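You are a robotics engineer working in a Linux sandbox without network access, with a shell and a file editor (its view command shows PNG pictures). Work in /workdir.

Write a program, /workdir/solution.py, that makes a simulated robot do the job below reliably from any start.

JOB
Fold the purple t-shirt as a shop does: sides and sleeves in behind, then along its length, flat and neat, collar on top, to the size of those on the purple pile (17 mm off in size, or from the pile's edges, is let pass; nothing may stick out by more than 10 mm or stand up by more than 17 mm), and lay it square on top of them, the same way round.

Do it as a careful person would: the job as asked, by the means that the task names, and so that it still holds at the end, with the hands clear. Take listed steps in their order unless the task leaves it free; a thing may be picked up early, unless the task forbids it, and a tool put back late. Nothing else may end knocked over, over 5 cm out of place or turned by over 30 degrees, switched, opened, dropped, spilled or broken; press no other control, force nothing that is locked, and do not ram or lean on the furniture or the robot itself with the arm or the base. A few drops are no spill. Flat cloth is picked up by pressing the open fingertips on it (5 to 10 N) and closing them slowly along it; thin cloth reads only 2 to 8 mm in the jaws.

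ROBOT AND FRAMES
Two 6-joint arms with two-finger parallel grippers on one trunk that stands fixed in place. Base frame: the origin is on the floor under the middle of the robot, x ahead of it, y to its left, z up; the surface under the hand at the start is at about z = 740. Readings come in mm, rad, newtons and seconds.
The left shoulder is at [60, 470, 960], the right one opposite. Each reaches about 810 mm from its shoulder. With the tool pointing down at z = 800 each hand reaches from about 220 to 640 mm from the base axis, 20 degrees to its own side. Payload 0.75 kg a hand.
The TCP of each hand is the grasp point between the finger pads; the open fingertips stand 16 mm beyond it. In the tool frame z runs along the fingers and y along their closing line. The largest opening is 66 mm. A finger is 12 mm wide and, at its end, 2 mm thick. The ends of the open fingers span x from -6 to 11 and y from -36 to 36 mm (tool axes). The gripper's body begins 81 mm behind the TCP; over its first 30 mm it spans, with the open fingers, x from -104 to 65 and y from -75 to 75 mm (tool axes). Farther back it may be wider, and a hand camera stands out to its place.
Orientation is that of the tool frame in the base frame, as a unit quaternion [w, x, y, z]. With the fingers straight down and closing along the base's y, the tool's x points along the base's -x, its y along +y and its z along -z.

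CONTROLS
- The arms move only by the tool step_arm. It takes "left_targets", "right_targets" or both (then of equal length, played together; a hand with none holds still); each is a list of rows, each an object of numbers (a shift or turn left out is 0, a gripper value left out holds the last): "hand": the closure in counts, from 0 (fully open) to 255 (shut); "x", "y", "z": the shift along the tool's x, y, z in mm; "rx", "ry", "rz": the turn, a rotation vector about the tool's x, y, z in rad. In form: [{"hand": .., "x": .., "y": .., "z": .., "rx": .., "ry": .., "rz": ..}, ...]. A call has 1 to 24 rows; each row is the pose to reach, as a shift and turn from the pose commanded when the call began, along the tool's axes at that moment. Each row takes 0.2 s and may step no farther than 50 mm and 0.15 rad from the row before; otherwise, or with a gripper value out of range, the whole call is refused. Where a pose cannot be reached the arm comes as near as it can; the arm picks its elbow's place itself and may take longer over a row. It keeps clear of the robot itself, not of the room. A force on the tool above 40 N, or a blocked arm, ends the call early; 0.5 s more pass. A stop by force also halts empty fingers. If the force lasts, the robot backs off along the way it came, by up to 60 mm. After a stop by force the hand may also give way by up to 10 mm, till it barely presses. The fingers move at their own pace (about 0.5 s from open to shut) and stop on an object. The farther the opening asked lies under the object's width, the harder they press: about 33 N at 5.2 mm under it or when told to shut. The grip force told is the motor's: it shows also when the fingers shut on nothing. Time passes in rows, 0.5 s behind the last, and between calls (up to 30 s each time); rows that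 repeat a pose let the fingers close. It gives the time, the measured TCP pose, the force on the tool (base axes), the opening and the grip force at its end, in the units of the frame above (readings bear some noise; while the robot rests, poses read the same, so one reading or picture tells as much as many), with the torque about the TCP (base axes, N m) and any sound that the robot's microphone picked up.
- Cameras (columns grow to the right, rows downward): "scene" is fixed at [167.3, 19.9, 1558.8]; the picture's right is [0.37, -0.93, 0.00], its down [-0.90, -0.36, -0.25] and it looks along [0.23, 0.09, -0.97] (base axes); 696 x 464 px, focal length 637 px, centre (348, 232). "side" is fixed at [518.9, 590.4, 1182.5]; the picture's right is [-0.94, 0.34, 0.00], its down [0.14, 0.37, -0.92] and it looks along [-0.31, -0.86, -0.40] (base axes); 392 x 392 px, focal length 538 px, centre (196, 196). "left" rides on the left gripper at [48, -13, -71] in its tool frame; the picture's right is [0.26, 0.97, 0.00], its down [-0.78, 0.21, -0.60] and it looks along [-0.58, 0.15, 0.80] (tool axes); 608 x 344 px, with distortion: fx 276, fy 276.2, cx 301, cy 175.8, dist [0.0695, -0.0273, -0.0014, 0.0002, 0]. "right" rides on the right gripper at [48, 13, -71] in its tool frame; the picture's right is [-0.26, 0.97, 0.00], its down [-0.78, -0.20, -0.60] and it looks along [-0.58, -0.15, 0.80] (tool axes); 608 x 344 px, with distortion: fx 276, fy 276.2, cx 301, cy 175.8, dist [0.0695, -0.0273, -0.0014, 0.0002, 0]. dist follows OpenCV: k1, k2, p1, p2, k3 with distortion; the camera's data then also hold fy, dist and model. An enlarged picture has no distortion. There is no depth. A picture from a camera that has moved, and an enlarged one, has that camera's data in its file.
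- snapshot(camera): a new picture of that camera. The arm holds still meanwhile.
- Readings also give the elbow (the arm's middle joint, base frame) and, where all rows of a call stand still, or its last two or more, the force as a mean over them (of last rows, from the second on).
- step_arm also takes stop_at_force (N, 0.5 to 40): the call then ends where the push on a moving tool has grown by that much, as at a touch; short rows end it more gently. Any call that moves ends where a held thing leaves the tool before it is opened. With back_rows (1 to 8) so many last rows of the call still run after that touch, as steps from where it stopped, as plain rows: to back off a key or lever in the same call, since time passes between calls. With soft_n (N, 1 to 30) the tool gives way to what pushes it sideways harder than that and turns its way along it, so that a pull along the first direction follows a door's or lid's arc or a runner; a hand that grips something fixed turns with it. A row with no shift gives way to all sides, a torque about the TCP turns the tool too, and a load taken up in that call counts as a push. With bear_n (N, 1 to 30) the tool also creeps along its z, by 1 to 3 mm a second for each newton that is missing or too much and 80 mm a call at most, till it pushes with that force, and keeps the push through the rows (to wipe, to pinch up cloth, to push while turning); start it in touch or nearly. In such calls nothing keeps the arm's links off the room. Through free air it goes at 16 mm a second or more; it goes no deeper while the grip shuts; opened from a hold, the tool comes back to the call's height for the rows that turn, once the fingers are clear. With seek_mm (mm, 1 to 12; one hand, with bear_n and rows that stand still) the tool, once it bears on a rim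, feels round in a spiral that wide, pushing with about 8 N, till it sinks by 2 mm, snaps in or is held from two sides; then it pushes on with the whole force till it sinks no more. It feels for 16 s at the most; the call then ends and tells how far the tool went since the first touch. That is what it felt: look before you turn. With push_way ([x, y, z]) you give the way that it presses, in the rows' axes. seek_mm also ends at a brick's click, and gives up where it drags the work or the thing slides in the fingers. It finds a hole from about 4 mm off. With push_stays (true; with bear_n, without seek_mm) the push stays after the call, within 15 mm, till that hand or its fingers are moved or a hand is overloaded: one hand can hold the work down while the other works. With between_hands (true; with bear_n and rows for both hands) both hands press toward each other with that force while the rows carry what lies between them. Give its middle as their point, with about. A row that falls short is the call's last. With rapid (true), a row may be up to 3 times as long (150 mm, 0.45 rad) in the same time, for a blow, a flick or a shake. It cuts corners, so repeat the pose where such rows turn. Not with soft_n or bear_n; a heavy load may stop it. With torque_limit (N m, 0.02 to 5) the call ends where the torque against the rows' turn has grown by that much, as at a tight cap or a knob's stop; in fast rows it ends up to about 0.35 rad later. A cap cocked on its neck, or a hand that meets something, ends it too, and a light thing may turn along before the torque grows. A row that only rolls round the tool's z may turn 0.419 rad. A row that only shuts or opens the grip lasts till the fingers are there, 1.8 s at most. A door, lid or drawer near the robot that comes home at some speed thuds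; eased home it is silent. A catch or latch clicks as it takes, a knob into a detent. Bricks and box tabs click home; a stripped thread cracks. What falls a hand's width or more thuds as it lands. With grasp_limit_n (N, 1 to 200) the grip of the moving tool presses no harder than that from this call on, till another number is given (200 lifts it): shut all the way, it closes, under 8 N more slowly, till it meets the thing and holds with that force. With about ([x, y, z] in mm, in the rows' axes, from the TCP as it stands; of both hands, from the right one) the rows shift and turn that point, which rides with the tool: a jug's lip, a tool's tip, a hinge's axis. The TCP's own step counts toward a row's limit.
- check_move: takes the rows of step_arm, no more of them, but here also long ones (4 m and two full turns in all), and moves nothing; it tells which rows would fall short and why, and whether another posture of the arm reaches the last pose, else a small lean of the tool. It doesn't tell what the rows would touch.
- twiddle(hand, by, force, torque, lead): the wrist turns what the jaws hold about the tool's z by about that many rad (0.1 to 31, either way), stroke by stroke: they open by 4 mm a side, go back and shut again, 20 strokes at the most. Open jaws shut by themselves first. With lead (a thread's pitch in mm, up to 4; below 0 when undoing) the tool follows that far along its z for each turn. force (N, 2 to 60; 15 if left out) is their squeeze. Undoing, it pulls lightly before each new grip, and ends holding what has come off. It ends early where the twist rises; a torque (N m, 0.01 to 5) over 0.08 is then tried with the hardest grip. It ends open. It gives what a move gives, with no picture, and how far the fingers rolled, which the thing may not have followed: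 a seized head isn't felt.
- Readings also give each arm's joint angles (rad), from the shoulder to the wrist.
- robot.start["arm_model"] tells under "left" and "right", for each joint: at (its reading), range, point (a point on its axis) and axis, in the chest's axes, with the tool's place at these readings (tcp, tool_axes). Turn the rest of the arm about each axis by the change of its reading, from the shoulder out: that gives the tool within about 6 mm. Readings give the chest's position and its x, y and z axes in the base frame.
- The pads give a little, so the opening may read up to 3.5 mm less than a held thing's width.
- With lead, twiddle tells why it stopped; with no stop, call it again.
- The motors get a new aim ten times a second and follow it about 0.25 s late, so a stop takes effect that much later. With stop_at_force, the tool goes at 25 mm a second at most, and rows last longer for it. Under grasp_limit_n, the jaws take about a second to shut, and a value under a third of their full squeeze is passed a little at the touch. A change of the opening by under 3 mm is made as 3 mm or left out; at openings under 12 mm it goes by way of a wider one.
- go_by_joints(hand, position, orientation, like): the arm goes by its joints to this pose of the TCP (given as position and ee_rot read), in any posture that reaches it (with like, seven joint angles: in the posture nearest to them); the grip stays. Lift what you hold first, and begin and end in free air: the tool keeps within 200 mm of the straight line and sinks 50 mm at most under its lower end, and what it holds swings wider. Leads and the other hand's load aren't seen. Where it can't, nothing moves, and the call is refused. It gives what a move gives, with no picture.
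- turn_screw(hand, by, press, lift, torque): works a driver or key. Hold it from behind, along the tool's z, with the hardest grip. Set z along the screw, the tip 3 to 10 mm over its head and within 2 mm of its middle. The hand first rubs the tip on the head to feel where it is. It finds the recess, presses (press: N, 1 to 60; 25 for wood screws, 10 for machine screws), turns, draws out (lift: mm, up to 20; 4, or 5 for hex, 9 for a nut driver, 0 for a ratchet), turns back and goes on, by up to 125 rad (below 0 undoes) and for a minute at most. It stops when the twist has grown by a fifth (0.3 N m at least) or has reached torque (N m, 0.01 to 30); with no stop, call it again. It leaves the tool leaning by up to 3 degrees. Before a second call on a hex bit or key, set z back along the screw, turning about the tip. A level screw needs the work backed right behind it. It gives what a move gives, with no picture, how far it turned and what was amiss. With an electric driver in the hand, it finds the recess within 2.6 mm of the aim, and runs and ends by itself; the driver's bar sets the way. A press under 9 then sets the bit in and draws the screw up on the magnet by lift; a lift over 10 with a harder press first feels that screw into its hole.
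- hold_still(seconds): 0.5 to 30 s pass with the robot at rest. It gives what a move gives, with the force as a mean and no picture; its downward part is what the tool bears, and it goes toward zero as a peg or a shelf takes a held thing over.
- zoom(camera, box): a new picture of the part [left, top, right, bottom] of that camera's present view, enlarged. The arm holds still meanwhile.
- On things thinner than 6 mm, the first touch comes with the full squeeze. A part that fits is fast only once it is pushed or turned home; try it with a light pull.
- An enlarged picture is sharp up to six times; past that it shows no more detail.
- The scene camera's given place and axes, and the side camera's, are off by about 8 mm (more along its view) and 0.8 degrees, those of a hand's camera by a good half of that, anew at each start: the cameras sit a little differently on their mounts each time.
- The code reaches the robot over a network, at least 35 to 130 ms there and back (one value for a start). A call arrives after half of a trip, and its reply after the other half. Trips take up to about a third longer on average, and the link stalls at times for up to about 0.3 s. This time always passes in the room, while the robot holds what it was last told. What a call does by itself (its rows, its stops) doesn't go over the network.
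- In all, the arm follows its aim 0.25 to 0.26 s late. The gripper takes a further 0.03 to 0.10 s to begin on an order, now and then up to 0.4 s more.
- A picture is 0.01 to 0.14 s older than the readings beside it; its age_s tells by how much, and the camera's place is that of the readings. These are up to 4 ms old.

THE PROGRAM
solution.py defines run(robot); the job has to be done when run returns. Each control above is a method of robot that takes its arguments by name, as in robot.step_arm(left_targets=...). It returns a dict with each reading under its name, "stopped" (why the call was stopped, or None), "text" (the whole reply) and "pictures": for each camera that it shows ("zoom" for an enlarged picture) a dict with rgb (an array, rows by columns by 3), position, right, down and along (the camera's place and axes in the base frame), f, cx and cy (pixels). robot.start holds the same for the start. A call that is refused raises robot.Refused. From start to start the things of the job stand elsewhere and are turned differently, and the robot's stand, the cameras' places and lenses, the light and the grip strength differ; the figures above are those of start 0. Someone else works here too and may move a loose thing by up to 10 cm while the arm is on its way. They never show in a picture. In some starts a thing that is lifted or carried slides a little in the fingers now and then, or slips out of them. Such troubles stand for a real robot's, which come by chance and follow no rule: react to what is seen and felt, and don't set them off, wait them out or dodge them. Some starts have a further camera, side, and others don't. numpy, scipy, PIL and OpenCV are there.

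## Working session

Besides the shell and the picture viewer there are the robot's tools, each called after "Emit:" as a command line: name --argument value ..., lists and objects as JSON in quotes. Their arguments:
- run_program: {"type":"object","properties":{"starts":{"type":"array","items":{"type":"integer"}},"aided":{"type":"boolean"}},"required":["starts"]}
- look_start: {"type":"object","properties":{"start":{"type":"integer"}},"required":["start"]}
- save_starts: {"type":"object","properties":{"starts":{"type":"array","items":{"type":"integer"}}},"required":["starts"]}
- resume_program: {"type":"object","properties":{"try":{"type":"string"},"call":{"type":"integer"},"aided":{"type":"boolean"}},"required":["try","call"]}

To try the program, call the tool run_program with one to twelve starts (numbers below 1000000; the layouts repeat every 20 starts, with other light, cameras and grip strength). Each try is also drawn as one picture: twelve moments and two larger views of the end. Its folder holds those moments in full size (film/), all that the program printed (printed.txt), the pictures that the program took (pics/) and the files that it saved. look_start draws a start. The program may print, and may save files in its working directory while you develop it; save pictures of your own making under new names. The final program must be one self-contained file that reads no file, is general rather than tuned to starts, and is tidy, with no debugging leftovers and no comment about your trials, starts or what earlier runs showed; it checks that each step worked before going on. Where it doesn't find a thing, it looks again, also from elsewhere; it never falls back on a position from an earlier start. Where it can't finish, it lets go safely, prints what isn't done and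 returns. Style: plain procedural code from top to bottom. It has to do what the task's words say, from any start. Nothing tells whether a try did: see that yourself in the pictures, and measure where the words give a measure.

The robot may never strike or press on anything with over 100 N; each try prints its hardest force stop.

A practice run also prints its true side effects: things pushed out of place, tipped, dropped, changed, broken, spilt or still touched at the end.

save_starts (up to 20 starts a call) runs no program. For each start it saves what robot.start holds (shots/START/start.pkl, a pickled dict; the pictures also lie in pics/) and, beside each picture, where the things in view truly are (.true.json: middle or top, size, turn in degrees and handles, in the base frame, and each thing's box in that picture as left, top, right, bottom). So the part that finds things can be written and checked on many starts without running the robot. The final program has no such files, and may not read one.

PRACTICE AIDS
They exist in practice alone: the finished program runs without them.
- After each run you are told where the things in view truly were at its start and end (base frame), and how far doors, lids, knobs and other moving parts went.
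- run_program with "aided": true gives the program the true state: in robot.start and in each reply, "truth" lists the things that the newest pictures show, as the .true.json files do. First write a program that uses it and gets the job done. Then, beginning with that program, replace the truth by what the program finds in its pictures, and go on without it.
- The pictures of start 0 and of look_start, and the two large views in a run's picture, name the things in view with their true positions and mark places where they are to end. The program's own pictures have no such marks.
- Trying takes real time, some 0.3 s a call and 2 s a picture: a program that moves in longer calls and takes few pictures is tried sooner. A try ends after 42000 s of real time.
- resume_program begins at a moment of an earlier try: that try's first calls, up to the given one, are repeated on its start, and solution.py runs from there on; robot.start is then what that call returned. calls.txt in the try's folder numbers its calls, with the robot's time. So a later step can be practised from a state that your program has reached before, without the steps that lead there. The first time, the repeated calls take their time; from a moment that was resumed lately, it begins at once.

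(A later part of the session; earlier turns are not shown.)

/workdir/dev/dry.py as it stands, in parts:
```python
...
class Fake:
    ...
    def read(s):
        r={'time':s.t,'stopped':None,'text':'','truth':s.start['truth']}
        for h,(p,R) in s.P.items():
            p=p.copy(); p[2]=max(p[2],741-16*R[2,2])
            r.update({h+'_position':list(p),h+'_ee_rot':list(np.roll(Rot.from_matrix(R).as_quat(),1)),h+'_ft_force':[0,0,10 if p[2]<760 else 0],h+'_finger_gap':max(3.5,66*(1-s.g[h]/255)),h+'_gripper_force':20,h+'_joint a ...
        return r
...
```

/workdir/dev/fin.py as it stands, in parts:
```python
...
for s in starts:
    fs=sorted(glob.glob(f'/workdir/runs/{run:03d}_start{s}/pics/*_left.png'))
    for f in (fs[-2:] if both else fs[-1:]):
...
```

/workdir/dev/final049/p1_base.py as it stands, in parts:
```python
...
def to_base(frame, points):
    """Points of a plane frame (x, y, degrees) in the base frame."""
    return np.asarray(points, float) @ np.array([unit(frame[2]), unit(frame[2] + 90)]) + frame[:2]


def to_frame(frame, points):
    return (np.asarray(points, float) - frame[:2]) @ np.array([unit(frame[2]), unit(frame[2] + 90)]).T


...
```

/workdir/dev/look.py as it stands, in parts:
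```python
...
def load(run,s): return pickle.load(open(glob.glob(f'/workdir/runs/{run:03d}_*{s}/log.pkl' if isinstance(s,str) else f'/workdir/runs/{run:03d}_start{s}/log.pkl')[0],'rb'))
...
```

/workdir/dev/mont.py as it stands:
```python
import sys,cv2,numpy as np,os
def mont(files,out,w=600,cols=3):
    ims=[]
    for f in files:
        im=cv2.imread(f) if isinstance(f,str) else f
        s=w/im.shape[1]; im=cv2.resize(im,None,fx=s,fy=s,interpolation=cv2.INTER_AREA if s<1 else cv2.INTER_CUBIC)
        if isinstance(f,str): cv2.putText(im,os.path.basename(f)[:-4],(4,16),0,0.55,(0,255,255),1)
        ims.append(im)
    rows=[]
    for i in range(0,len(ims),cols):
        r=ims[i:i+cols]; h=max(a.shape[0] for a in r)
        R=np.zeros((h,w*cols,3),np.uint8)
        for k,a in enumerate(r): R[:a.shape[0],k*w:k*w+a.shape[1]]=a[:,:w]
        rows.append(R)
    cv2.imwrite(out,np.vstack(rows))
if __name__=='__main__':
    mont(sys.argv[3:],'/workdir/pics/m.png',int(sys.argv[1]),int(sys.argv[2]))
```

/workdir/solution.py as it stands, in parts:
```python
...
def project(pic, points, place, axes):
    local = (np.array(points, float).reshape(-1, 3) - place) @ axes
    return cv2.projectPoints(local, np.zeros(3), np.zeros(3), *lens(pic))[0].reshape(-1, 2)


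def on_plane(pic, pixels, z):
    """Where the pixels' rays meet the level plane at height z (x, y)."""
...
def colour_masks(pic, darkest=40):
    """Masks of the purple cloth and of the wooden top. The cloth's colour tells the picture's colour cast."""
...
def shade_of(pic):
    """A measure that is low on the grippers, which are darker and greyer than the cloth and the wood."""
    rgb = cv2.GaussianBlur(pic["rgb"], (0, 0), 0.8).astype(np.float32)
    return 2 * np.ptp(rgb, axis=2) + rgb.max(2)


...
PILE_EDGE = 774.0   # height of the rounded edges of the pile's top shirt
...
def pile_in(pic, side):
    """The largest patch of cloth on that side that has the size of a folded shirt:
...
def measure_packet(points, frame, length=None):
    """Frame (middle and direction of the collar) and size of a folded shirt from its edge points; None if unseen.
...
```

View /workdir/pics/m.png

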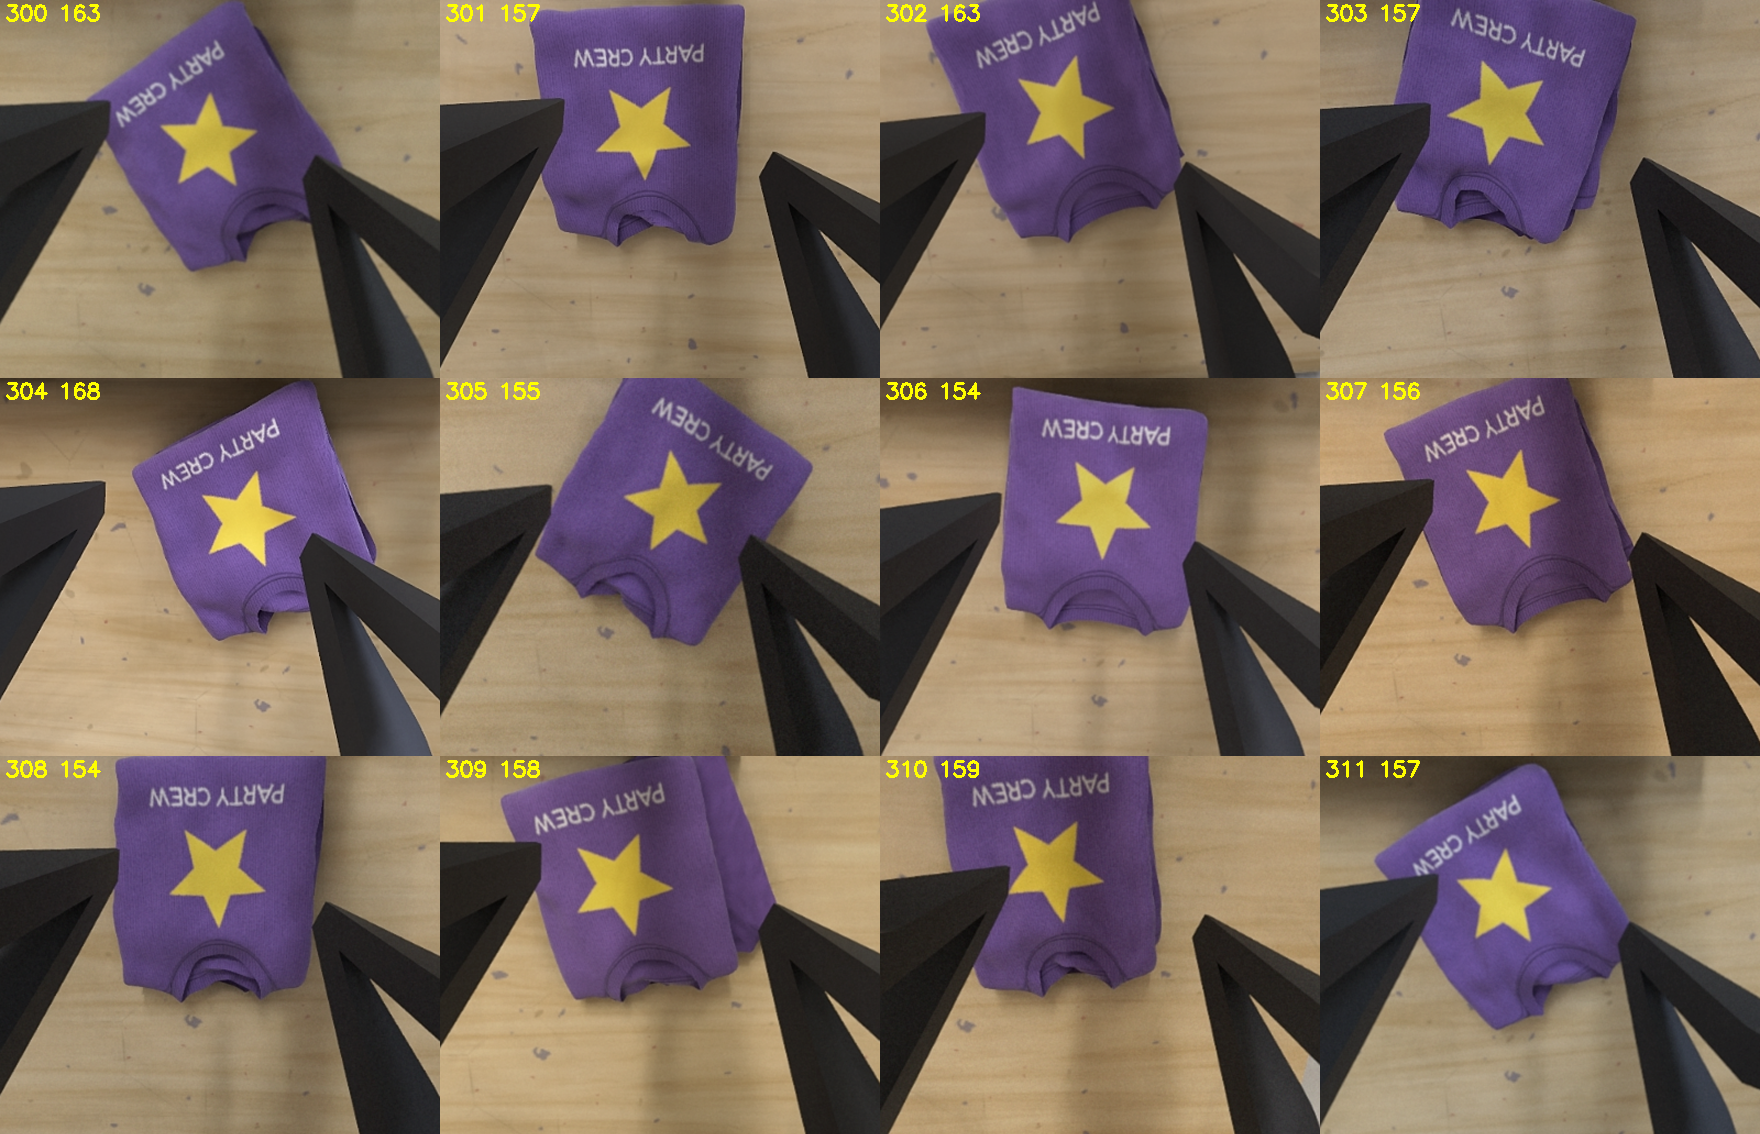

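```bash
cd /workdir/dev && ls ../runs/049_start303/pics | tail -14; cat ../runs/049_start303/pics/157_left.json | head -c 900; echo; cat look.py; cat ../runs/049_start303/calls.txt | head -3; grep -v "step_arm$\|snapshot$" ../runs/049_start303/calls.txt; python3 - <<'EOF'
import json,glob
for s in (9,909,929,209):
    for f in glob.glob(f'/workdir/shots/{s}/pics/*.true.json'):
        for t in json.load(open(f)) if isinstance(json.load(open(f)),list) else json.load(open(f)).get('things',[]):
            if 'folded' in t.get('name',''): print(s,f[-22:],t)
EOF
```

```text
091_scene.json
091_scene.png
100_scene.json
100_scene.png
110_left.json
110_left.png
112_scene.json
112_scene.png
115_scene.json
115_scene.png
157_left.json
157_left.png
160_scene.json
160_scene.png
{"position": [331.1, 434.0, 1097.2], "right": [-0.006, 0.9998, -0.0171], "down": [0.9693, 0.0101, 0.2458], "along": [0.2459, -0.0151, -0.9692], "f": 276.0, "cx": 301.0, "cy": 175.8, "fy": 276.2, "dist": [0.0695, -0.0273, -0.0014, 0.0002, 0], "model": "radial", "age_s": 0.116}
from vis0 import *
from mont import mont
import sys,glob,os
def top(pic,x0=170,x1=690,y0=-280,y1=320,s=0.75,z=745,C=None,R=None):
    xs=np.arange(x1,x0,-1/s); ys=np.arange(y1,y0,-1/s)
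    Y,X=np.meshgrid(ys,xs); P=np.c_[X.ravel(),Y.ravel(),np.full(X.size,z)]
    C=np.array(pic.get('place',pic['position'])) if C is None else C; R=axes(pic) if R is None else R
    c=(P-C)@R; n=c[:,:2]/np.maximum(c[:,2:],1); r2=(n*n).sum(1,keepdims=True); d=D(pic)
    n=n*(1+d[0]*np.minimum(r2,2)+d[1]*np.minimum(r2,2)**2)
    uv=(n*pic['f']+[pic['cx'],pic['cy']]).reshape(*X.shape,2).astype(np.float32)
    return np.ascontiguousarray(cv2.remap(pic['rgb'],uv[...,0],uv[...,1],cv2.INTER_CUBIC)[:,:,::-1])
def load(run,s): return pickle.load(open(glob.glob(f'/workdir/runs/{run:03d}_*{s}/log.pkl' if isinstance(s,str) else f'/workdir/runs/{run:03d}_start{s}/log.pkl')[0],'rb'))
def pics(L,tag,cam): return [r['pictures'][cam] for t,r,c in L if t==tag and cam in r.get('pictures',{})]
def lab(im,t):
    im=np.ascontiguousarray(im); cv2.putText(im,str(t),(4,18),0,0.6,(0,255,255),2); return im
def bgr(p): return np.ascontiguousarray(p['rgb'][:,:,::-1])
def bright(im): return np.clip(im*(215/np.percentile(im.max(2),90)),0,255).astype(np.uint8)
def fix(p):
    p=dict(p)
    if 'axes' not in p: p.update(axes=axes0(p),place=np.array(p['position'],float))
    return p
1 2.0 s step_arm
2 2.1 s snapshot
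3 2.5 s snapshot
9 ics/000_side.true.json {'name': 'folded purple t-shirt', 'centre': [361.0, 522.0, 771.0], 'size': [189.0, 229.0, 21.0], 'yaw': -75.0, 'tilt': 0, 'foot_top_z': [761.0, 782.0], 'box': [1, 193, 130, 233]}
9 ics/000_side.true.json {'name': 'folded purple t-shirt', 'centre': [374.0, 524.0, 750.0], 'size': [189.0, 229.0, 21.0], 'yaw': -77.0, 'tilt': 0, 'foot_top_z': [738.0, 762.0], 'box': [10, 213, 134, 243]}
9 cs/000_scene.true.json {'name': 'folded purple t-shirt', 'centre': [361.0, 522.0, 771.0], 'size': [189.0, 229.0, 21.0], 'yaw': -75.0, 'tilt': 0, 'foot_top_z': [761.0, 782.0], 'box': [0, 215, 39, 380]}
9 cs/000_scene.true.json {'name': 'folded purple t-shirt', 'centre': [374.0, 524.0, 750.0], 'size': [189.0, 229.0, 21.0], 'yaw': -77.0, 'tilt': 0, 'foot_top_z': [738.0, 762.0], 'box': [1, 216, 47, 380]}
9 cs/000_right.true.json {'name': 'folded purple t-shirt', 'centre': [361.0, 522.0, 771.0], 'size': [189.0, 229.0, 21.0], 'yaw': -75.0, 'tilt': 0, 'foot_top_z': [761.0, 782.0]}
9 cs/000_right.true.json {'name': 'folded purple t-shirt', 'centre': [374.0, 524.0, 750.0], 'size': [189.0, 229.0, 21.0], 'yaw': -77.0, 'tilt': 0, 'foot_top_z': [738.0, 762.0]}
9 ics/000_left.true.json {'name': 'folded purple t-shirt', 'centre': [361.0, 522.0, 771.0], 'size': [189.0, 229.0, 21.0], 'yaw': -75.0, 'tilt': 0, 'foot_top_z': [761.0, 782.0], 'box': [476, -4, 616, 170]}
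9 ics/000_left.true.json {'name': 'folded purple t-shirt', 'centre': [374.0, 524.0, 750.0], 'size': [189.0, 229.0, 21.0], 'yaw': -77.0, 'tilt': 0, 'foot_top_z': [738.0, 762.0], 'box': [460, -4, 571, 165]}
```

```bash
cd /workdir/dev && cat > fin2.py <<'EOF'
#!/usr/bin/env python3
# fin2.py RUN s1,s2,... : rectified after-views of final-build runs with the pile's earlier outline (needs only pictures)
import sys, glob, json, re, cv2, numpy as np
src=open('/workdir/dev/final049/solution.py').read(); exec(src)
run=int(sys.argv[1]); starts=[int(s) for s in sys.argv[2].split(',')]
S=1.5; H=150
def rd(f):
    p=json.load(open(f[:-3]+'json')); p['rgb']=cv2.imread(f)[:,:,::-1].copy()
    u,_,v=np.linalg.svd(np.array([p['right'],p['down'],p['along']],float).T); p['axes']=u@v; p['place']=np.array(p['position'],float)
    return p
def rect(p,fr,z):
    g=np.moveaxis(np.mgrid[H:-H:-1/S,H:-H:-1/S],0,2); P=np.c_[to_base(fr,g.reshape(-1,2)),np.full(g[...,0].size,z)]
    uv=project(p,P,p['place'],p['axes']).reshape(*g.shape).astype(np.float32)
    im=cv2.remap(p['rgb'],uv,None,cv2.INTER_CUBIC)[:,:,::-1].astype(np.float32)
    return np.clip(im*(225/np.percentile(im.max(2),85)),0,255).astype(np.uint8).copy()
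def px(q): return np.round(np.c_[H-q[:,1],H-q[:,0]]*S).astype(int)
tiles=[]
for s in starts:
    fs=sorted(glob.glob(f'/workdir/runs/{run:03d}_start{s}/pics/*_left.png'))
    a=rd(fs[-1]); b=min((rd(f) for f in fs[-4:-1]),key=lambda p:np.linalg.norm(p['place']-a['place']))
    for p in (a,b):
        # the camera truly looks with the pile's middle about where it was aimed: level it by the pile's rectangle
        p['fingers']=np.zeros(p['rgb'].shape[:2],np.uint8)
        sh=shade_of(p); purple,wood=colour_masks(p,18)
    seen=pile_in(b,1); e0=on_plane(b,seen[0],PILE_EDGE); m=measure_packet(e0,seen[1])
    fr=m[0] if m else seen[1]
    sa=pile_in(a,1); e1=on_plane(a,sa[0],792)
    q0,q1=to_frame(fr,e0),to_frame(fr,e1)
    def ext(q):
        f=lambda v,p: np.percentile(v,p) if len(v)>5 else np.nan
        return np.array([f(q[(abs(q[:,1])<75)&(q[:,0]>60),0],97),f(-q[(abs(q[:,1])<70)&(q[:,0]<-60),0],70),f(q[(abs(q[:,0])<90)&(q[:,1]>50),1],70),f(-q[(abs(q[:,0])<90)&(q[:,1]<-50),1],70)])
    print(s,'pile collar/crease/far/near',ext(q0).round(),'after',ext(q1).round(),'cam moved',np.linalg.norm(a['place']-b['place']).round(1))
    im=rect(a,fr,797)
    for u in px(q0): cv2.circle(im,tuple(map(int,u)),0,(0,255,0),-1)
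    cv2.putText(im,str(s),(5,20),0,0.7,(0,255,255),2); tiles.append(im)
C=4 if len(tiles)>6 else (3 if len(tiles)>4 else 2)
while len(tiles)%C: tiles.append(np.zeros_like(tiles[0]))
cv2.imwrite('/workdir/pics/m.png',np.vstack([np.hstack(tiles[i:i+C]) for i in range(0,len(tiles),C)]))
EOF
python3 fin2.py 49 300,301,302,303,304,305,306,307,308,309,310,311
cat > pf.py <<'EOF'
# pf.py < reply text : true end state in the pile's frame
import sys,re,numpy as np
exec(open('/workdir/dev/p1_base.py').read())
for line in sys.stdin:
    v=line.split()
    if not v: continue
    s=v[0]; n=list(map(float,v[1:])); fr=np.array([n[0],n[1],n[2]+90]); P=np.array(n[3:]).reshape(-1,2)
    print(s,dict(zip(['c','h0','h1','s0','s1','neck'],np.round(to_frame(fr,P)).astype(int).tolist())))
EOF
python3 pf.py <<'EOF'
300 381 493 -59 375 488 424 588 451 512 396 556 440 476 445 538
301 449 488 -88 446 483 532 533 520 466 499 530 495 434 543 504
302 455 489 -70 442 484 504 579 509 486 472 537 505 488 552 527
303 357 418 -108 333 420 437 469 374 374 405 449 357 352 434 404
304 319 380 -68 316 378 380 470 380 391 352 444 365 343 396 417
305 415 473 -118 410 484 532 490 456 430 472 487 415 425 502 431
306 321 401 -94 316 398 422 446 395 375 369 445 346 348 429 396
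307 378 486 -71 366 479 438 568 451 485 388 546 417 434 474 520
308 398 431 -93 386 429 478 481 465 402 437 468 426 377 489 438
309 361 522 -75 350 511 432 583 427 505 389 569 398 471 440 541
310 386 511 -82 374 513 457 587 447 515 423 569 420 478 461 534
311 330 419 -59 328 414 388 510 398 436 347 473 385 393 416 461
EOF
```

```text
300 pile collar/crease/far/near [107. 109.  88.  89.] after [110. 113.  94.  95.] cam moved 6.5
301 pile collar/crease/far/near [107. 110.  90.  90.] after [119. 108.  92.  98.] cam moved 10.8
302 pile collar/crease/far/near [107. 110.  89.  89.] after [114. 125.  98.  96.] cam moved 2.2
303 pile collar/crease/far/near [111. 113.  92.  93.] after [110. 127. 102. 103.] cam moved 11.1
304 pile collar/crease/far/near [105. 110.  89.  90.] after [106. 109.  93.  98.] cam moved 4.3
305 pile collar/crease/far/near [105. 108.  89.  89.] after [115. 112.  99.  96.] cam moved 9.8
306 pile collar/crease/far/near [105. 108.  88.  88.] after [114. 105.  89.  95.] cam moved 10.6
307 pile collar/crease/far/near [107. 110.  89.  89.] after [113. 118.  92.  98.] cam moved 2.6
308 pile collar/crease/far/near [107. 110.  89.  90.] after [112.  nan  95.  97.] cam moved 15.7
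309 pile collar/crease/far/near [110. 112.  91.  92.] after [107. 123. 130.  94.] cam moved 9.3
310 pile collar/crease/far/near [108. 108.  89.  89.] after [111.  nan 100.  87.] cam moved 11.9
311 pile collar/crease/far/near [105. 109.  88.  88.] after [115. 107.  90.  99.] cam moved 4.1
300 {'c': [-8, -1], 'h0': [86, 59], 'h1': [70, -20], 's0': [45, 46], 's1': [42, -45], 'neck': [78, 6]}
301 {'c': [-3, -5], 'h0': [85, 42], 'h1': [70, -24], 's0': [51, 40], 's1': [44, -56], 'neck': [95, 13]}
302 {'c': [-14, 0], 'h0': [77, 68], 'h1': [50, -21], 's0': [32, 39], 's1': [47, -18], 'neck': [104, 3]}
303 {'c': [-23, -6], 'h0': [60, 73], 'h1': [30, -37], 's0': [36, 44], 's1': [20, -63], 'neck': [78, 10]}
304 {'c': [-4, -1], 'h0': [90, 61], 'h1': [61, -13], 's0': [55, 47], 's1': [29, -52], 'neck': [85, 5]}
305 {'c': [-10, 7], 'h0': [95, 70], 'h1': [56, -19], 's0': [44, 39], 's1': [23, -42], 'neck': [97, 4]}
306 {'c': [-5, -3], 'h0': [98, 52], 'h1': [76, -21], 's0': [45, 47], 's1': [29, -51], 'neck': [108, 3]}
307 {'c': [-14, -3], 'h0': [83, 58], 'h1': [69, -25], 's0': [29, 53], 's1': [20, -62], 'neck': [102, 1]}
308 {'c': [-12, -3], 'h0': [77, 54], 'h1': [68, -25], 's0': [37, 39], 's1': [31, -52], 'neck': [91, 12]}
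309 {'c': [-13, -8], 'h0': [84, 41], 'h1': [59, -34], 's0': [39, 38], 's1': [23, -59], 'neck': [81, -2]}
310 {'c': [-12, 4], 'h0': [81, 65], 'h1': [61, -5], 's0': [45, 52], 's1': [29, -37], 'neck': [77, 12]}
311 {'c': [-4, -3], 'h0': [97, 48], 'h1': [67, -20], 's0': [42, 38], 's1': [34, -51], 'neck': [95, -8]}
```

View /workdir/pics/m.png

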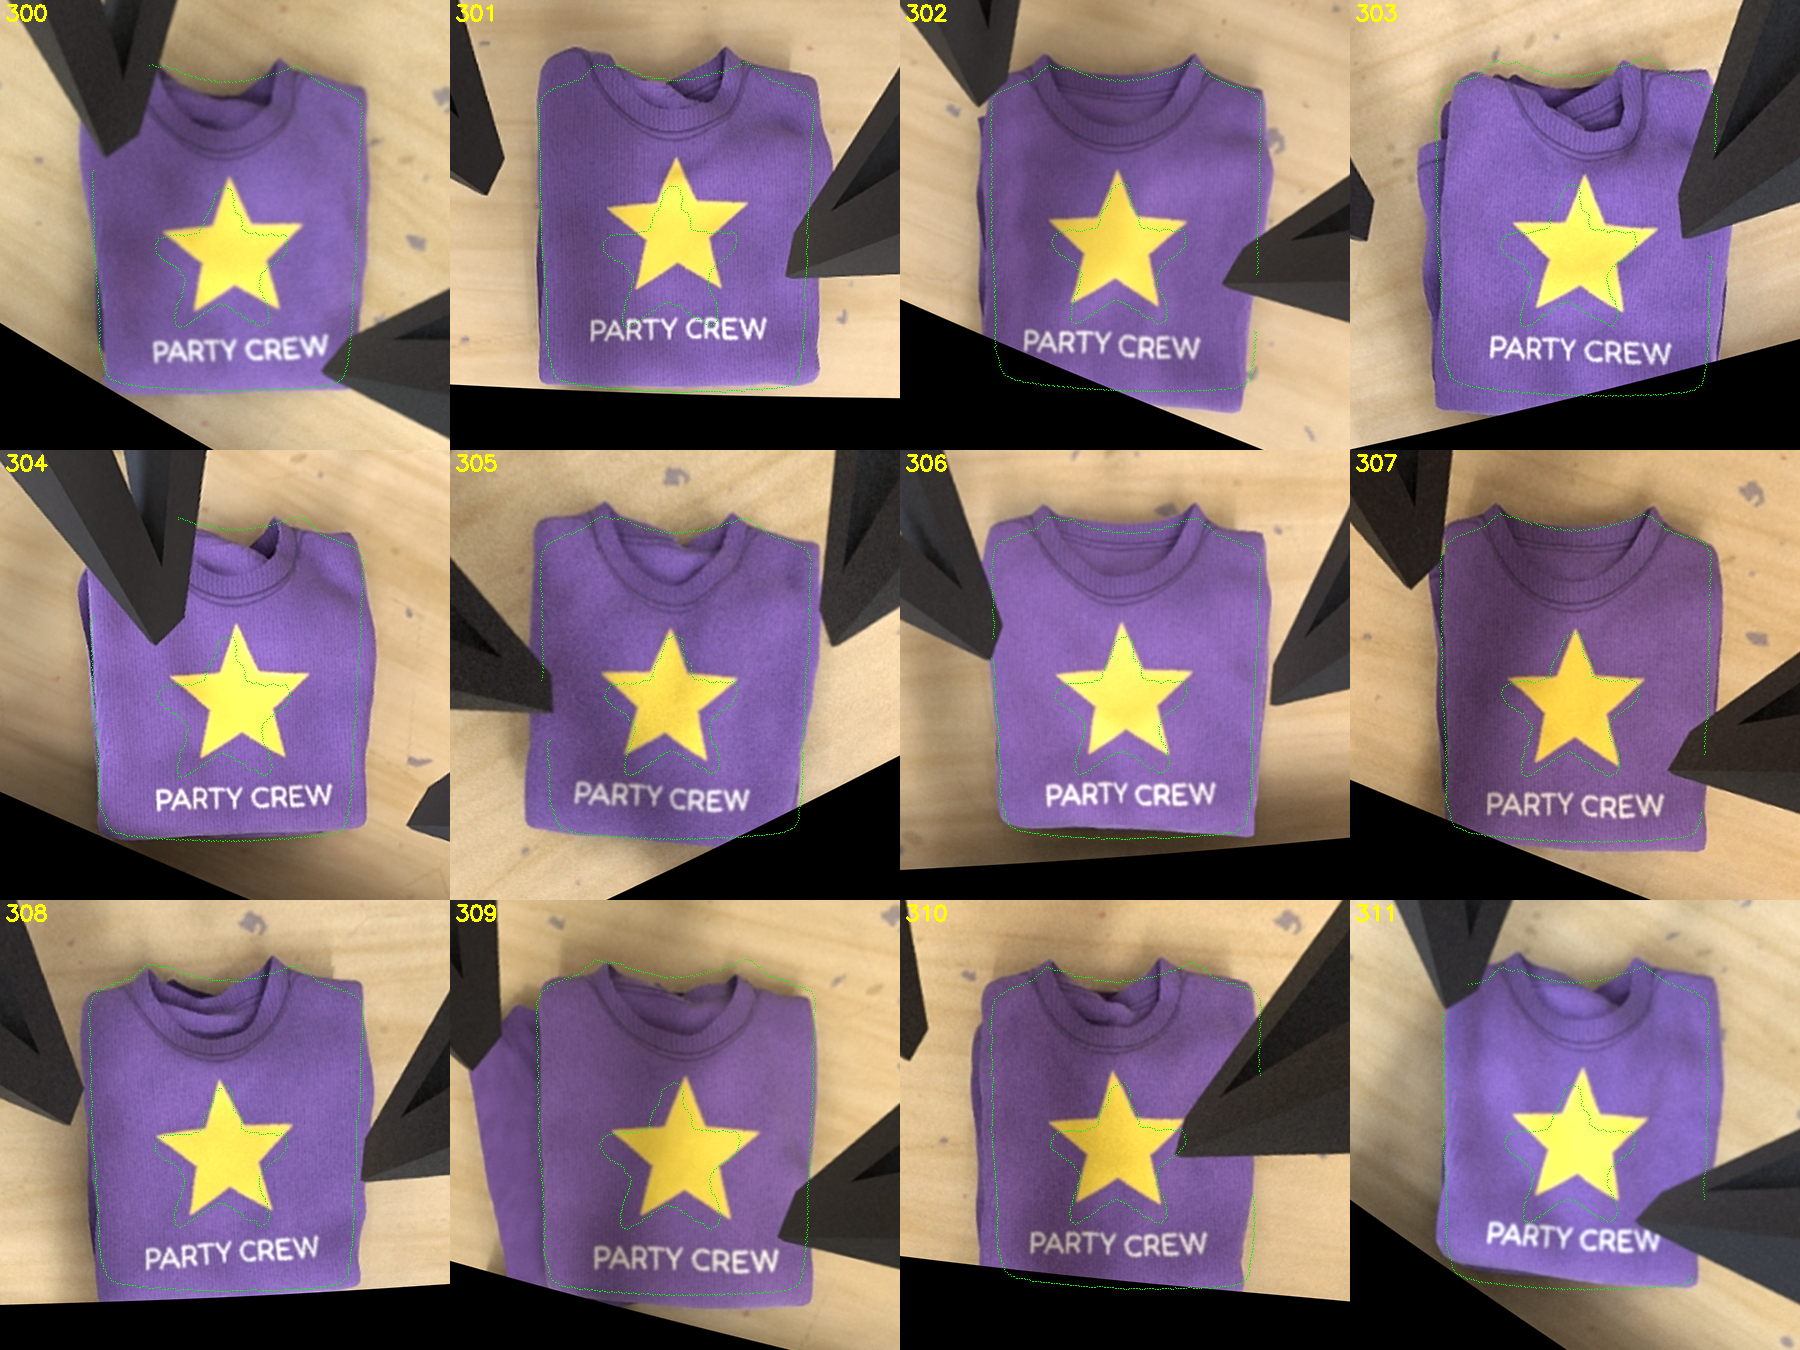

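```bash
cd /workdir/dev; cat mkr.sh; cat r5.py; cat dbg.py; cat var.py insp.py keys.py | head -120; grep -n "#D" p[1-7]_*.py | cut -c1-220 | tail -30
```

```text
#!/bin/bash
# mkr.sh RUN START CALL runfile
cd /workdir/dev
python3 st.py $1 $2 $3 > /tmp/state.py
cat p[1-6]_*.py /tmp/state.py insp.py $4 keys.py var.py dbg.py > ../solution.py; python3 -m py_compile ../solution.py; date

def run(robot):
    global take_packet, move
    pile, packet, size, held = restore(robot)
    take_packet = lambda *a: (packet, size, held)
    plain = move
    def show(tag):
        p = [x for x in robot.truth if x['name'].startswith('folded') and x['centre'][2] > 760][0]; f = np.r_[321, 401, -4]
        t = [t for t in robot.truth if t['name'] == 'purple t-shirt'][0]
        I = lambda a: np.round(to_frame(f, np.array(a)[..., :2])).astype(int).tolist()
        print(tag, 'pile', I(p['centre']), p['centre'][2], p['yaw'] + 90, 'tip', I(tip_of('left')), round(tip_of('left')[2]), 'c', I(t['centre']), t['centre'][2], 'own0', I(t['own_corners'][0]), t['own_corners'][0][2], 'top', t['top_z'])
    def move(robot, *ways, **k):
        if not k.get('rapid'): return plain(robot, *ways, **k)
        cuts = [0, *V("cuts", (len(ways),))]
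        for a, b in zip(cuts, cuts[1:]):
            plain(robot, *ways[a:b], **k); show(b)
            if b == V('last', 99): raise Failed('enough')
    turn_onto_pile(robot, packet, size[0], pile, 1)
    show('end')

import pickle, sys, traceback
DRY = False
LOG = []
OUT = open("out.txt", "w")
VAR = {}
def V(name, default): return VAR.get(name, default)
def fmt(a):
    if isinstance(a, str): return a
    try: return str(np.round(np.array(a, float), 1).tolist())
    except Exception: return str(a)
def log(*a): print(*map(fmt, a), file=OUT, flush=True)
def trace(part):
    who = [f.name for f in traceback.extract_stack()[:-2] if f.name not in ('<module>', 'run', '_run')][-2:]
    o = f"  t={NOW['time']:.1f} {'>'.join(who)}"
    for h in part[0]:
        o += f" | {h[0]} {fmt(tip_of(h))} e={fmt(tip_of(h)-part[-1][h][0])} F={np.round(NOW[h+'_ft_force']).astype(int).tolist()} g={NOW[h+'_finger_gap']}"
    if NOW['stopped'] and 'as was asked' in NOW['stopped']: o += ' TOUCH'
    elif NOW['stopped']: o += ' STOP ' + NOW['stopped'][:90]; print('STOP', NOW['time'], who, NOW['stopped'][:70])
    if 'out of reach' in NOW['text']: o += ' SHORT ' + str([v for k, v in NOW.items() if 'out of reach' in k])[:200]; print('SHORT', NOW['time'], who)
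    print(o, file=OUT, flush=True)
class Wrap:
    def __init__(s, r): s.r = r; s.start = r.start; s.Refused = r.Refused; s.tag = ''; s.truth = r.start.get('truth', [])
    def __getattr__(s, n):
        def f(**k):
            r = getattr(s.r, n)(**k); s.truth = r.get('truth', s.truth)
            tag = s.tag or [x.name for x in traceback.extract_stack()[:-1] if x.name not in ('picture', '_picture', 'scene_edges', '<dictcomp>')][-1]
            LOG.append((tag, dict(r), {h: list(AIM[h]) for h in AIM})); return r
        return f
_picture = picture
def picture(robot, camera):
    p = _picture(robot, camera)
    if LOG: LOG[-1][1]['pictures'] = {camera: p}
    return p
def mark(robot, tag, *hands, scene=True):
    robot.tag = tag
    cams = list(hands) + (['side'] if scene and V('side', 0) else []) + (['scene'] if scene else [])
    for c in cams:
        p = picture(robot, c); LOG[-1][1]['pictures'] = {c: p}
    robot.tag = ''
    t = [t for t in robot.truth if t['name'] == 'purple t-shirt']
    if t and scene: log('#' + tag, 'own', [c[:2] for c in t[0]['own_corners']], 'neck', t[0]['neck'], 'top', t[0]['top_z'], 'c', t[0]['centre'], 'corners', [c[:2] for c in t[0]['corners']])
PILES = {2:(455,488,21),19:(457,440,15),0:(380,494,31),1:(449,488,2),3:(357,418,-18),4:(319,380,22),5:(416,475,-28),6:(321,401,-4),7:(378,486,19),8:(398,431,-3),9:(361,522,15),10:(385,513,8),11:(330,419,31),12:(360,439,-17),13:(389,455,-8),14:(461,506,18),15:(385,490,10),16:(376,406,18),17:(306,505,-5),18:(463,511,11)}
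def top_z(robot): return [t['top_z'] for t in robot.truth if t['name'] == 'purple t-shirt']
def state(robot, tag):
    if not robot.truth: return
    if not any(t['name'].startswith('folded') for t in robot.truth): log('#' + tag, 'top', top_z(robot)); return
    p = [t for t in robot.truth if t['name'].startswith('folded') and t['centre'][2] > 760]
    log('#' + tag, 'top', top_z(robot), 'pile', *[[*t['centre'], t['yaw']] for t in p])
def true_pile(robot): return np.array(PILES[VAR['start']], float)
_run = run
def run(robot):
    VAR['start'] = which(robot)
    VAR.update(VARIANTS.get(VAR['start'], {}))
    try: _run(Wrap(robot))
    except Failed as e: print('FAILED', e); log('FAILED', traceback.format_exc())
    finally:
        if not DRY: pickle.dump(LOG, open('log.pkl', 'wb'))
VARIANTS = {}


def inspect(robot, pile, tag):
    """Debug: view from above."""
    move(robot, {"left": ([*AIM["left"][0][:2], max(AIM["left"][0][2], 900)],)})
    keep = list(AIM["left"])
    look_at(robot, pile + [0, -12, 0], 1, 180, 22, 350); mark(robot, tag, "left", scene=False); state(robot, tag)
    if tag == "before": move(robot, {"left": keep})
KEYS={(316.1, 156.6, 1028.2): 0, (475.1, 289.2, 966.3): 1, (268.6, 107.2, 1067.9): 2, (318.3, 153.7, 1055.6): 3, (319.5, 150.6, 1058.3): 4, (383.4, 164.9, 987.9): 5, (360.5, 209.5, 1055.3): 6, (321.5, 147.3, 1058.6): 7, (426.0, 252.8, 989.7): 8, (406.1, 202.1, 974.8): 9, (385.8, 157.0, 966.9): 10, (379.5, 172.8, 997.5): 11, (363.7, 204.2, 1036.5): 12, (383.8, 162.7, 968.2): 13, (358.1, 215.0, 1008.0): 14, (378.6, 174.0, 985.0): 15, (400.5, 237.7, 1040.2): 16, (301.9, 183.0, 1073.9): 17, (364.9, 202.7, 1033.1): 18, (266.2, 112.8, 1074.3): 19, (317.0, 154.7, 1039.8): 900, (376.5, 179.2, 981.7): 901, (363.0, 205.9, 991.6): 902, (327.1, 133.0, 1036.9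): 903, (321.0, 146.6, 1014.9): 904, (261.9, 123.6, 1071.6): 905, (375.4, 180.5, 989.0): 906, (356.5, 217.9, 1031.7): 907, (326.6, 133.0, 1027.4): 908, (318.9, 152.5, 1057.9): 909, (388.8, 149.9, 978.5): 910, (427.2, 228.9, 976.2): 911, (316.3, 156.7, 1040.1): 912, (317.2, 156.2, 1053.0): 913, (411.7, 224.8, 994.8): 914, (313.8, 162.0, 1052.6): 915, (365.0, 203.8, 1027.2): 916, (369.1, 194.3, 1030.3): 917, (360.1, 210.6, 987.0): 918, (360.8, 210.0, 1057.1): 919, (374.2, 183.2, 980.0): 920, (308.3, 173.1, 1065.6): 921, (326.3, 135.3, 1022.9): 922, (325.2, 137.5, 990.0): 923, (271.1, 100.0, 1063.4): 924, (367.0, 198.6, 971.3): 925, (330.8, 122.2, 1052.6): 926, (331.4, 122.3, 1042.0): 927, (370.4, 191.3, 1004.2): 928, (319.6, 150.7, 1028.0): 929, (378.0, 175.5, 973.6): 930, (360.9, 210.1, 1031.9): 931, (376.6, 178.1, 988.9): 932, (329.8, 126.1, 1002.7): 933, (313.6, 163.3, 1051.6): 934, (262.5, 120.7, 1073.3): 935, (311.0, 168.9, 1058.8): 936, (321.7, 144.6, 1033.6): 937, (310.5, 168.5, 1075.3): 938, (359.5, 212.7, 1030.3): 939}
def which(robot):
    p=np.array(robot.start['left_position'])
    k,s=min(KEYS.items(),key=lambda kv:np.linalg.norm(np.array(kv[0])-p))
    return s if np.linalg.norm(np.array(k)-p)<1 else -1
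p3_move.py:350:    log("survey", *found.values(), to_base(tie, frame[:2]), frame[2] + turn, moved)  #D
p4_side.py:66:        log("again", *grips)  #D
p4_side.py:103:        mark(robot, "slid")  #D
p4_side.py:143:    log('starts', *starts.values())  #D
p4_side.py:151:    mark(robot, "dragged")  #D
p4_side.py:169:    mark(robot, "fixed")  #D
p4_side.py:174:    mark(robot, "side")  #D
p4_side.py:177:    log("folded", np.polyval(crease, [0, 215, 430]), np.polyval(wanted, [0, 215, 430]))  #D
p5_len.py:19:        log("hem", side, x, y, half - 27)  #D
p5_len.py:41:    log("strip", frame, np.polyval(half, [0, 215, 430]) * 2, hem)  #D
p5_len.py:51:    log("held", *held.values(), *offsets.values())  #D
p5_len.py:64:    mark(robot, "drawn")  #D
p5_len.py:70:    log("drawn", frame, collar, expected, len(points))  #D
p5_len.py:93:            mark(robot, "packet")  #D
p5_len.py:94:            log("packet", *found)  #D
p6_look.py:121:    log("fit", np.degrees(x * spread), np.median(finely(x)[:-10]))  #D
p6_look.py:148:                log("pile", *found, len(pics))  #D
p6_look.py:170:        log("again", *(found or []))  #D
p6_pile.py:48:    log("error", error, lower_tip(), seen is None)  #D
p6_pile.py:65:    log("scoop", to_frame([*goal, bearing(inward)], lower_tip()[:2]), lower_tip()[2])  #D
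p6_pile.py:66:    mark(robot, "under")  #D
p6_pile.py:73:    log("held", held, size, NOW[hand + "_finger_gap"])  #D
p6_pile.py:75:    mark(robot, "scooped")  #D
p6_pile.py:110:    state(robot, "laid")  #D
p6_pile.py:112:    state(robot, "out")  #D
p6_pile.py:125:        state(robot, f"tip {x} {y}")  #D
p6_pile.py:140:    log("check", reach - before)  #D
p7_run.py:32:        inspect(robot, pile, "before")  #D
p7_run.py:34:        inspect(robot, pile, "after")  #D
p7_run.py:38:        log("FAILED", traceback.format_exc())  #D
```

```bash
cd /workdir/dev && cat st.py; ls -d ../runs/*_start{9,209,909,929,229} 2>/dev/null; grep -h "^fit\|^pile\|^held\|^packet\|^error" ../runs/039_start209/out.txt; sed -n 76,114p p6_pile.py; cat ../runs/049_start309/pics/1{1,2}*_scene.json | cut -c1-300; ls ../runs/049_start309/pics | tail -12
```

```text
# state literal for a resume: st.py RUN START CALL
from look import *
import sys,re
run,s,call=sys.argv[1],sys.argv[2],int(sys.argv[3])
L=load(int(run),int(s)); p=[r['pictures']['scene'] for t,r,c in L if 'scene' in r.get('pictures',{}) and 'place' in r['pictures']['scene']][-1]
txt=open(f'../runs/{int(run):03d}_start{s}/out.txt').read()
print('def restore(robot):')
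print(f"    VAR['start'] = {s}; VAR['side'] = {int(s)%20 in (0,1,6,7,16)}; VAR.update(VARIANTS.get('r', {{}}))")
print(f"    SCENE.update(place=np.array({p['place'].tolist()}), axes=np.array({p['axes'].tolist()}))")
for h in ('left','right'):
    print(f"    MOUNT['{h}'] = np.array({re.search('mount '+h+r' (\[.*?\])',txt)[1]})")
    a=L[call][2][h]; print(f"    AIM['{h}'] = [np.array({a[0].tolist()}), np.array({a[1].tolist()}), {a[2]}]")
print("    NOW.update(robot.start)")
print("    MODEL.update(%r)"%pickle.load(open(f'/workdir/shots/{int(s)%20}/start.pkl','rb'))['arm_model'])
g=lambda k:[[float(x) for x in re.findall(r'-?\d+\.?\d*|nan',l)] for l in txt.split('\n') if l.startswith(k)]
print(f"    OFFSETS['left'] = np.radians({g('fit')[-1][:10]})")
print(f"    return np.array({g('pile')[-1][:3]}), np.array({g('packet')[-1][:3]}), np.array({g('packet')[-1][3:5]}), np.array({g('held')[-1][:2]})")
../runs/005_start9
../runs/006_start9
../runs/007_start9
../runs/008_start9
../runs/010_start9
../runs/013_start9
../runs/014_start9
../runs/015_start9
../runs/017_start9
../runs/018_start9
../runs/019_start9
../runs/027_start9
../runs/039_start209
fit [-0.0, -1.8, -0.0, 0.4, -1.8, 0.6, 2.0, 0.4, 0.1, 0.0] 1.0
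pile [361.7, 526.8, 16.3] [224.1, 181.2] 6.0
held [23.1, 42.8] [16.6, -44.1] [-2.0, 1.7] [-4.1, -2.9]
packet [388.5, 13.8, -2.6] [222.6, 190.6]
packet [384.2, 13.8, -2.2] [229.5, 190.4]
error [-1.3, 4.8] [384.6, 137.9, 741.1] 0.0
held [15.5, 49.7] [229.5, 190.4] 6.3
    return packet, size, held


def draw_out(robot, hand):
    """Lifts the upper finger off the cloth and draws the lower one out from under it."""
    move(robot, {hand: (AIM[hand][0] - lower_finger(AIM[hand][1], 16), None, 22), "rows": 3})
    back = -unit(bearing(AIM[hand][1][:, 2]))
    move(robot, shifted([hand], np.r_[80 * back, 4]), shifted([hand], np.r_[95 * back, 60]), step=18)


def turn_onto_pile(robot, guess, length, pile, side):
    """Draws the packet across the pile by its edge and turns it back like a page, so that its front comes up.
    It is lifted just enough not to push the pile's near edge, and passes the upright quickly and with its lower edge
    resting on the table, so that the flaps in it cannot drop out."""
    hand = HANDS[side < 0]
    packet, size, held = take_packet(robot, guess, length, side)
    hanging, half = abs(held[1]) + size[1] / 2, size[1] / 2
    pile = np.r_[to_base(pile, [-3, -2 * side]), pile[2]]

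    def way(across, height, tilt):
        tip = np.r_[to_base(pile, [held[0], side * across]), PILE_TOP + height]
        while stretch(hand, tip, page_axes(pile[2], tilt, side)) > 571 and abs(tilt) > 2:
            tilt -= np.sign(tilt)
        return {hand: aim_for(hand, tip, page_axes(pile[2], tilt, side))}

    low = hanging - (PILE_TOP - TABLE) - 16
    move(robot, {hand: ([*(tip_of(hand)[:2] + [0, 40 * side]), TABLE + 78], page_axes(packet[2], -50, side))},
         way(-half - 40, 52, -52), way(-half + 20, 85, -54), way(half - 60, hanging - 29, -52), way(half + 15, 84, -38),
         way(half + 90, 76, -14), way(half + 117, low, 10), way(half + 60, low + 1, 34), way(half - 15, low + 6, 58),
         way(half - 75, 70, 66), way(half - hanging + 14, 46, 64), way(half - hanging, 24, 62), step=90, rapid=True)
    if not holds(hand):
        raise Slipped("the shirt slipped out of the fingers")
    end = np.r_[to_base(pile, held * [1, -1]), PILE_TOP + 24]
    make_up(robot, {hand: aim_for(hand, end, AIM[hand][1])[0]}, (1, 1, 1), tolerance=3.5)
    state(robot, "laid")  #D
    draw_out(robot, hand)
    state(robot, "out")  #D


{"position": [435.3, 126.2, 1547.6], "right": [-0.668, 0.7442, 0.0], "down": [0.7116, 0.6388, -0.2926], "along": [-0.2177, -0.1954, -0.9562], "f": 637.4, "cx": 348.0, "cy": 232.0, "age_s": 0.089}{"position": [435.3, 126.2, 1547.6], "right": [-0.668, 0.7442, 0.0], "down": [0.7116, 0.6388, -0.2926], "
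101_scene.json
101_scene.png
112_left.json
112_left.png
114_scene.json
114_scene.png
117_scene.json
117_scene.png
158_left.json
158_left.png
161_scene.json
161_scene.pngcat: '../runs/049_start309/pics/12*_scene.json': No such file or directory
```

```bash
cd /workdir/dev && awk '{printf "%s:%s%s ", $1,$2,($4=="snapshot"?"S":"")}' ../runs/049_start309/calls.txt; echo; ls ../runs/049_start309/pics/*.png | xargs -n1 basename | tr '\n' ' '; echo; tail -75 ../runs/048_start203/out.txt | head -3; grep -n "STOP" -B6 -A6 ../runs/048_start203/out.txt | cut -c1-260 | head -50
```

```text
1:2.1 2:2.2S 3:2.5S 4:2.7S 5:2.8S 6:4.8 7:4.9S 8:5.0S 9:6.0 10:6.1S 11:6.2S 12:6.8S 13:7.1S 14:9.5 15:9.6S 16:11.5 17:11.6S 18:12.6 19:12.7S 20:13.9 21:14.0S 22:16.9 23:17.0S 24:18.4 25:18.5S 26:19.6 27:19.6S 28:24.6 29:24.7S 30:28.0 31:29.6 32:30.8 33:33.2 34:33.3S 35:36.8 36:36.9S 37:37.0S 38:38.2 39:39.4 40:41.3 41:43.5 42:44.3 43:44.4S 44:49.0 45:50.7 46:53.9 47:54.0S 48:54.4S 49:57.8 50:59.2 51:60.4 52:62.6 53:62.7S 54:66.0 55:66.1S 56:66.2S 57:67.3 58:67.4S 59:67.5S 60:68.7 61:70.0 62:70.8 63:72.6 64:74.4 65:75.2 66:75.3S 67:80.2 68:82.0 69:85.2 70:85.2S 71:85.6S 72:88.8 73:88.9S 74:89.0S 75:90.2 76:91.5 77:92.3 78:94.1 79:96.3 80:97.7 81:97.8S 82:99.3 83:102.2 84:103.2 85:105.2 86:108.8 87:108.8S 88:112.3 89:114.7 90:117.1 91:121.2 92:124.2 93:126.6 94:128.4 95:128.5S 96:130.6 97:130.7S 98:133.5 99:135.5 100:135.6S 101:139.1 102:140.5 103:144.8 104:146.6 105:149.4 106:153.5 107:154.7 108:157.1 109:159.9 110:161.9 111:163.1 112:164.6 113:166.8 114:168.1 115:169.9 116:172.1 117:173.3 118:174.7 119:176.9 120:178.1 121:179.7 122:181.8 123:183.1 124:184.5 125:186.8 126:188.0 127:189.4 128:191.8 129:193.0 130:194.4 131:196.6 132:197.8 133:198.8 134:200.7 135:200.8S 136:202.8 137:202.9S 138:204.1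 139:205.1 
000_left.png 000_right.png 000_scene.png 000_side.png 002_scene.png 003_scene.png 004_left.png 005_right.png 007_left.png 008_right.png 010_left.png 011_right.png 012_left.png 013_right.png 016_scene.png 018_left.png 020_left.png 022_left.png 025_left.png 027_left.png 029_left.png 032_scene.png 038_scene.png 040_left.png 041_right.png 048_scene.png 053_scene.png 054_scene.png 060_scene.png 062_right.png 063_left.png 065_right.png 066_left.png 075_scene.png 080_scene.png 081_scene.png 083_left.png 084_right.png 093_scene.png 101_scene.png 112_left.png 114_scene.png 117_scene.png 158_left.png 161_scene.png 
  t=108.1 fold_length>withdraw | l [281.7, 308.8, 949.2] e=[1.7, -1.2, -0.8] F=[9, -5, 0] g=66.0 | r [280.8, -306.7, 950.0] e=[0.8, 3.3, 0.0] F=[8, 4, 0] g=65.5
#packet own [[467.0, -12.0], [452.0, 14.0], [426.0, -55.0], [421.0, 60.0]] neck [507.0, 2.0, 742.0] top 780.0 c [383.0, 11.0, 752.0] corners [[293.0, 105.0], [284.0, -71.0], [491.0, -87.0], [508.0, 93.0]]
packet [399.4, 9.2, -4.4] [242.8, 177.4]
87-hem 1.0 4.8 65.7 56.1
88-hem -1.0 2.3 61.4 56.1
89-  t=85.7 pinch>look_from_above | l [250.6, 68.7, 775.9] e=[1.5, -3.0, 7.9] F=[1, -1, 5] g=66.0 | r [249.9, -41.2, 772.8] e=[3.4, 0.3, 4.8] F=[0, -1, 4] g=66.0
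90-hem 1.0 4.6 64.4 56.1
91-hem -1.0 1.8 61.4 56.1
92-  t=87.0 fold_length>pinch | l [248.0, 70.7, 760.4] e=[-0.9, 0.4, 4.4] F=[-6, 6, 6] g=48.0 | r [249.9, -40.0, 762.7] e=[3.9, 1.4, 6.7] F=[2, 0, 5] g=48.0
93:  t=88.5 fold_length>pinch | l [250.5, 67.9, 751.3] e=[0.7, -2.1, 17.9] F=[2, -1, 0] g=48.0 | r [248.3, -36.7, 746.6] e=[6.3, 6.1, 14.1] F=[-2, -3, 2] g=48.0 STOP stopped in row 3 (left hand): the force on the tool passed its limit at 40 N (the readings
94:  t=89.9 fold_length>pinch | l [251.9, 67.0, 751.4] e=[2.2, -2.9, 18.1] F=[2, -2, 0] g=48.2 | r [248.4, -36.4, 746.4] e=[6.4, 6.5, 13.9] F=[0, 0, 2] g=48.0 STOP stopped in row 2 (left hand): the force on the tool passed its limit at 41 N (the readings
95-  t=90.7 fold_length>pinch | l [253.2, 66.9, 751.5] e=[3.4, -3.1, 18.1] F=[-6, 16, 31] g=49.0 | r [248.4, -36.3, 746.1] e=[6.4, 6.6, 13.6] F=[-6, -9, 18] g=48.0
96-  t=91.5 fold_length>pinch | l [253.2, 67.0, 751.3] e=[3.4, -3.0, 13.4] F=[-4, 11, 22] g=48.8 | r [248.4, -36.2, 746.1] e=[6.4, 6.7, 13.6] F=[-5, -8, 17] g=48.0
97-  t=93.2 fold_length>pinch | l [262.1, 57.5, 752.1] e=[2.8, -7.0, 14.2] F=[-8, 8, 19] g=4.2 | r [258.8, -28.3, 747.5] e=[7.3, 9.1, 15.0] F=[0, 0, 14] g=3.5
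98-held [25.3, 36.3] [25.0, -36.0] [4.6, 8.3] [1.8, -5.3]
99-  t=95.4 with_retries>fold_length | l [235.4, 62.8, 874.2] e=[0.0, 1.8, -6.4] F=[6, -10, -5] g=4.0 | r [234.6, -32.5, 874.2] e=[1.3, 0.2, -6.4] F=[5, 11, -4] g=3.5
100-  t=96.6 with_retries>fold_length | l [153.7, 62.9, 885.0] e=[0.4, 1.7, -5.6] F=[4, -12, -3] g=4.0 | r [152.3, -29.8, 883.8] e=[1.1, 2.8, -6.8] F=[3, 11, -3] g=3.5
```

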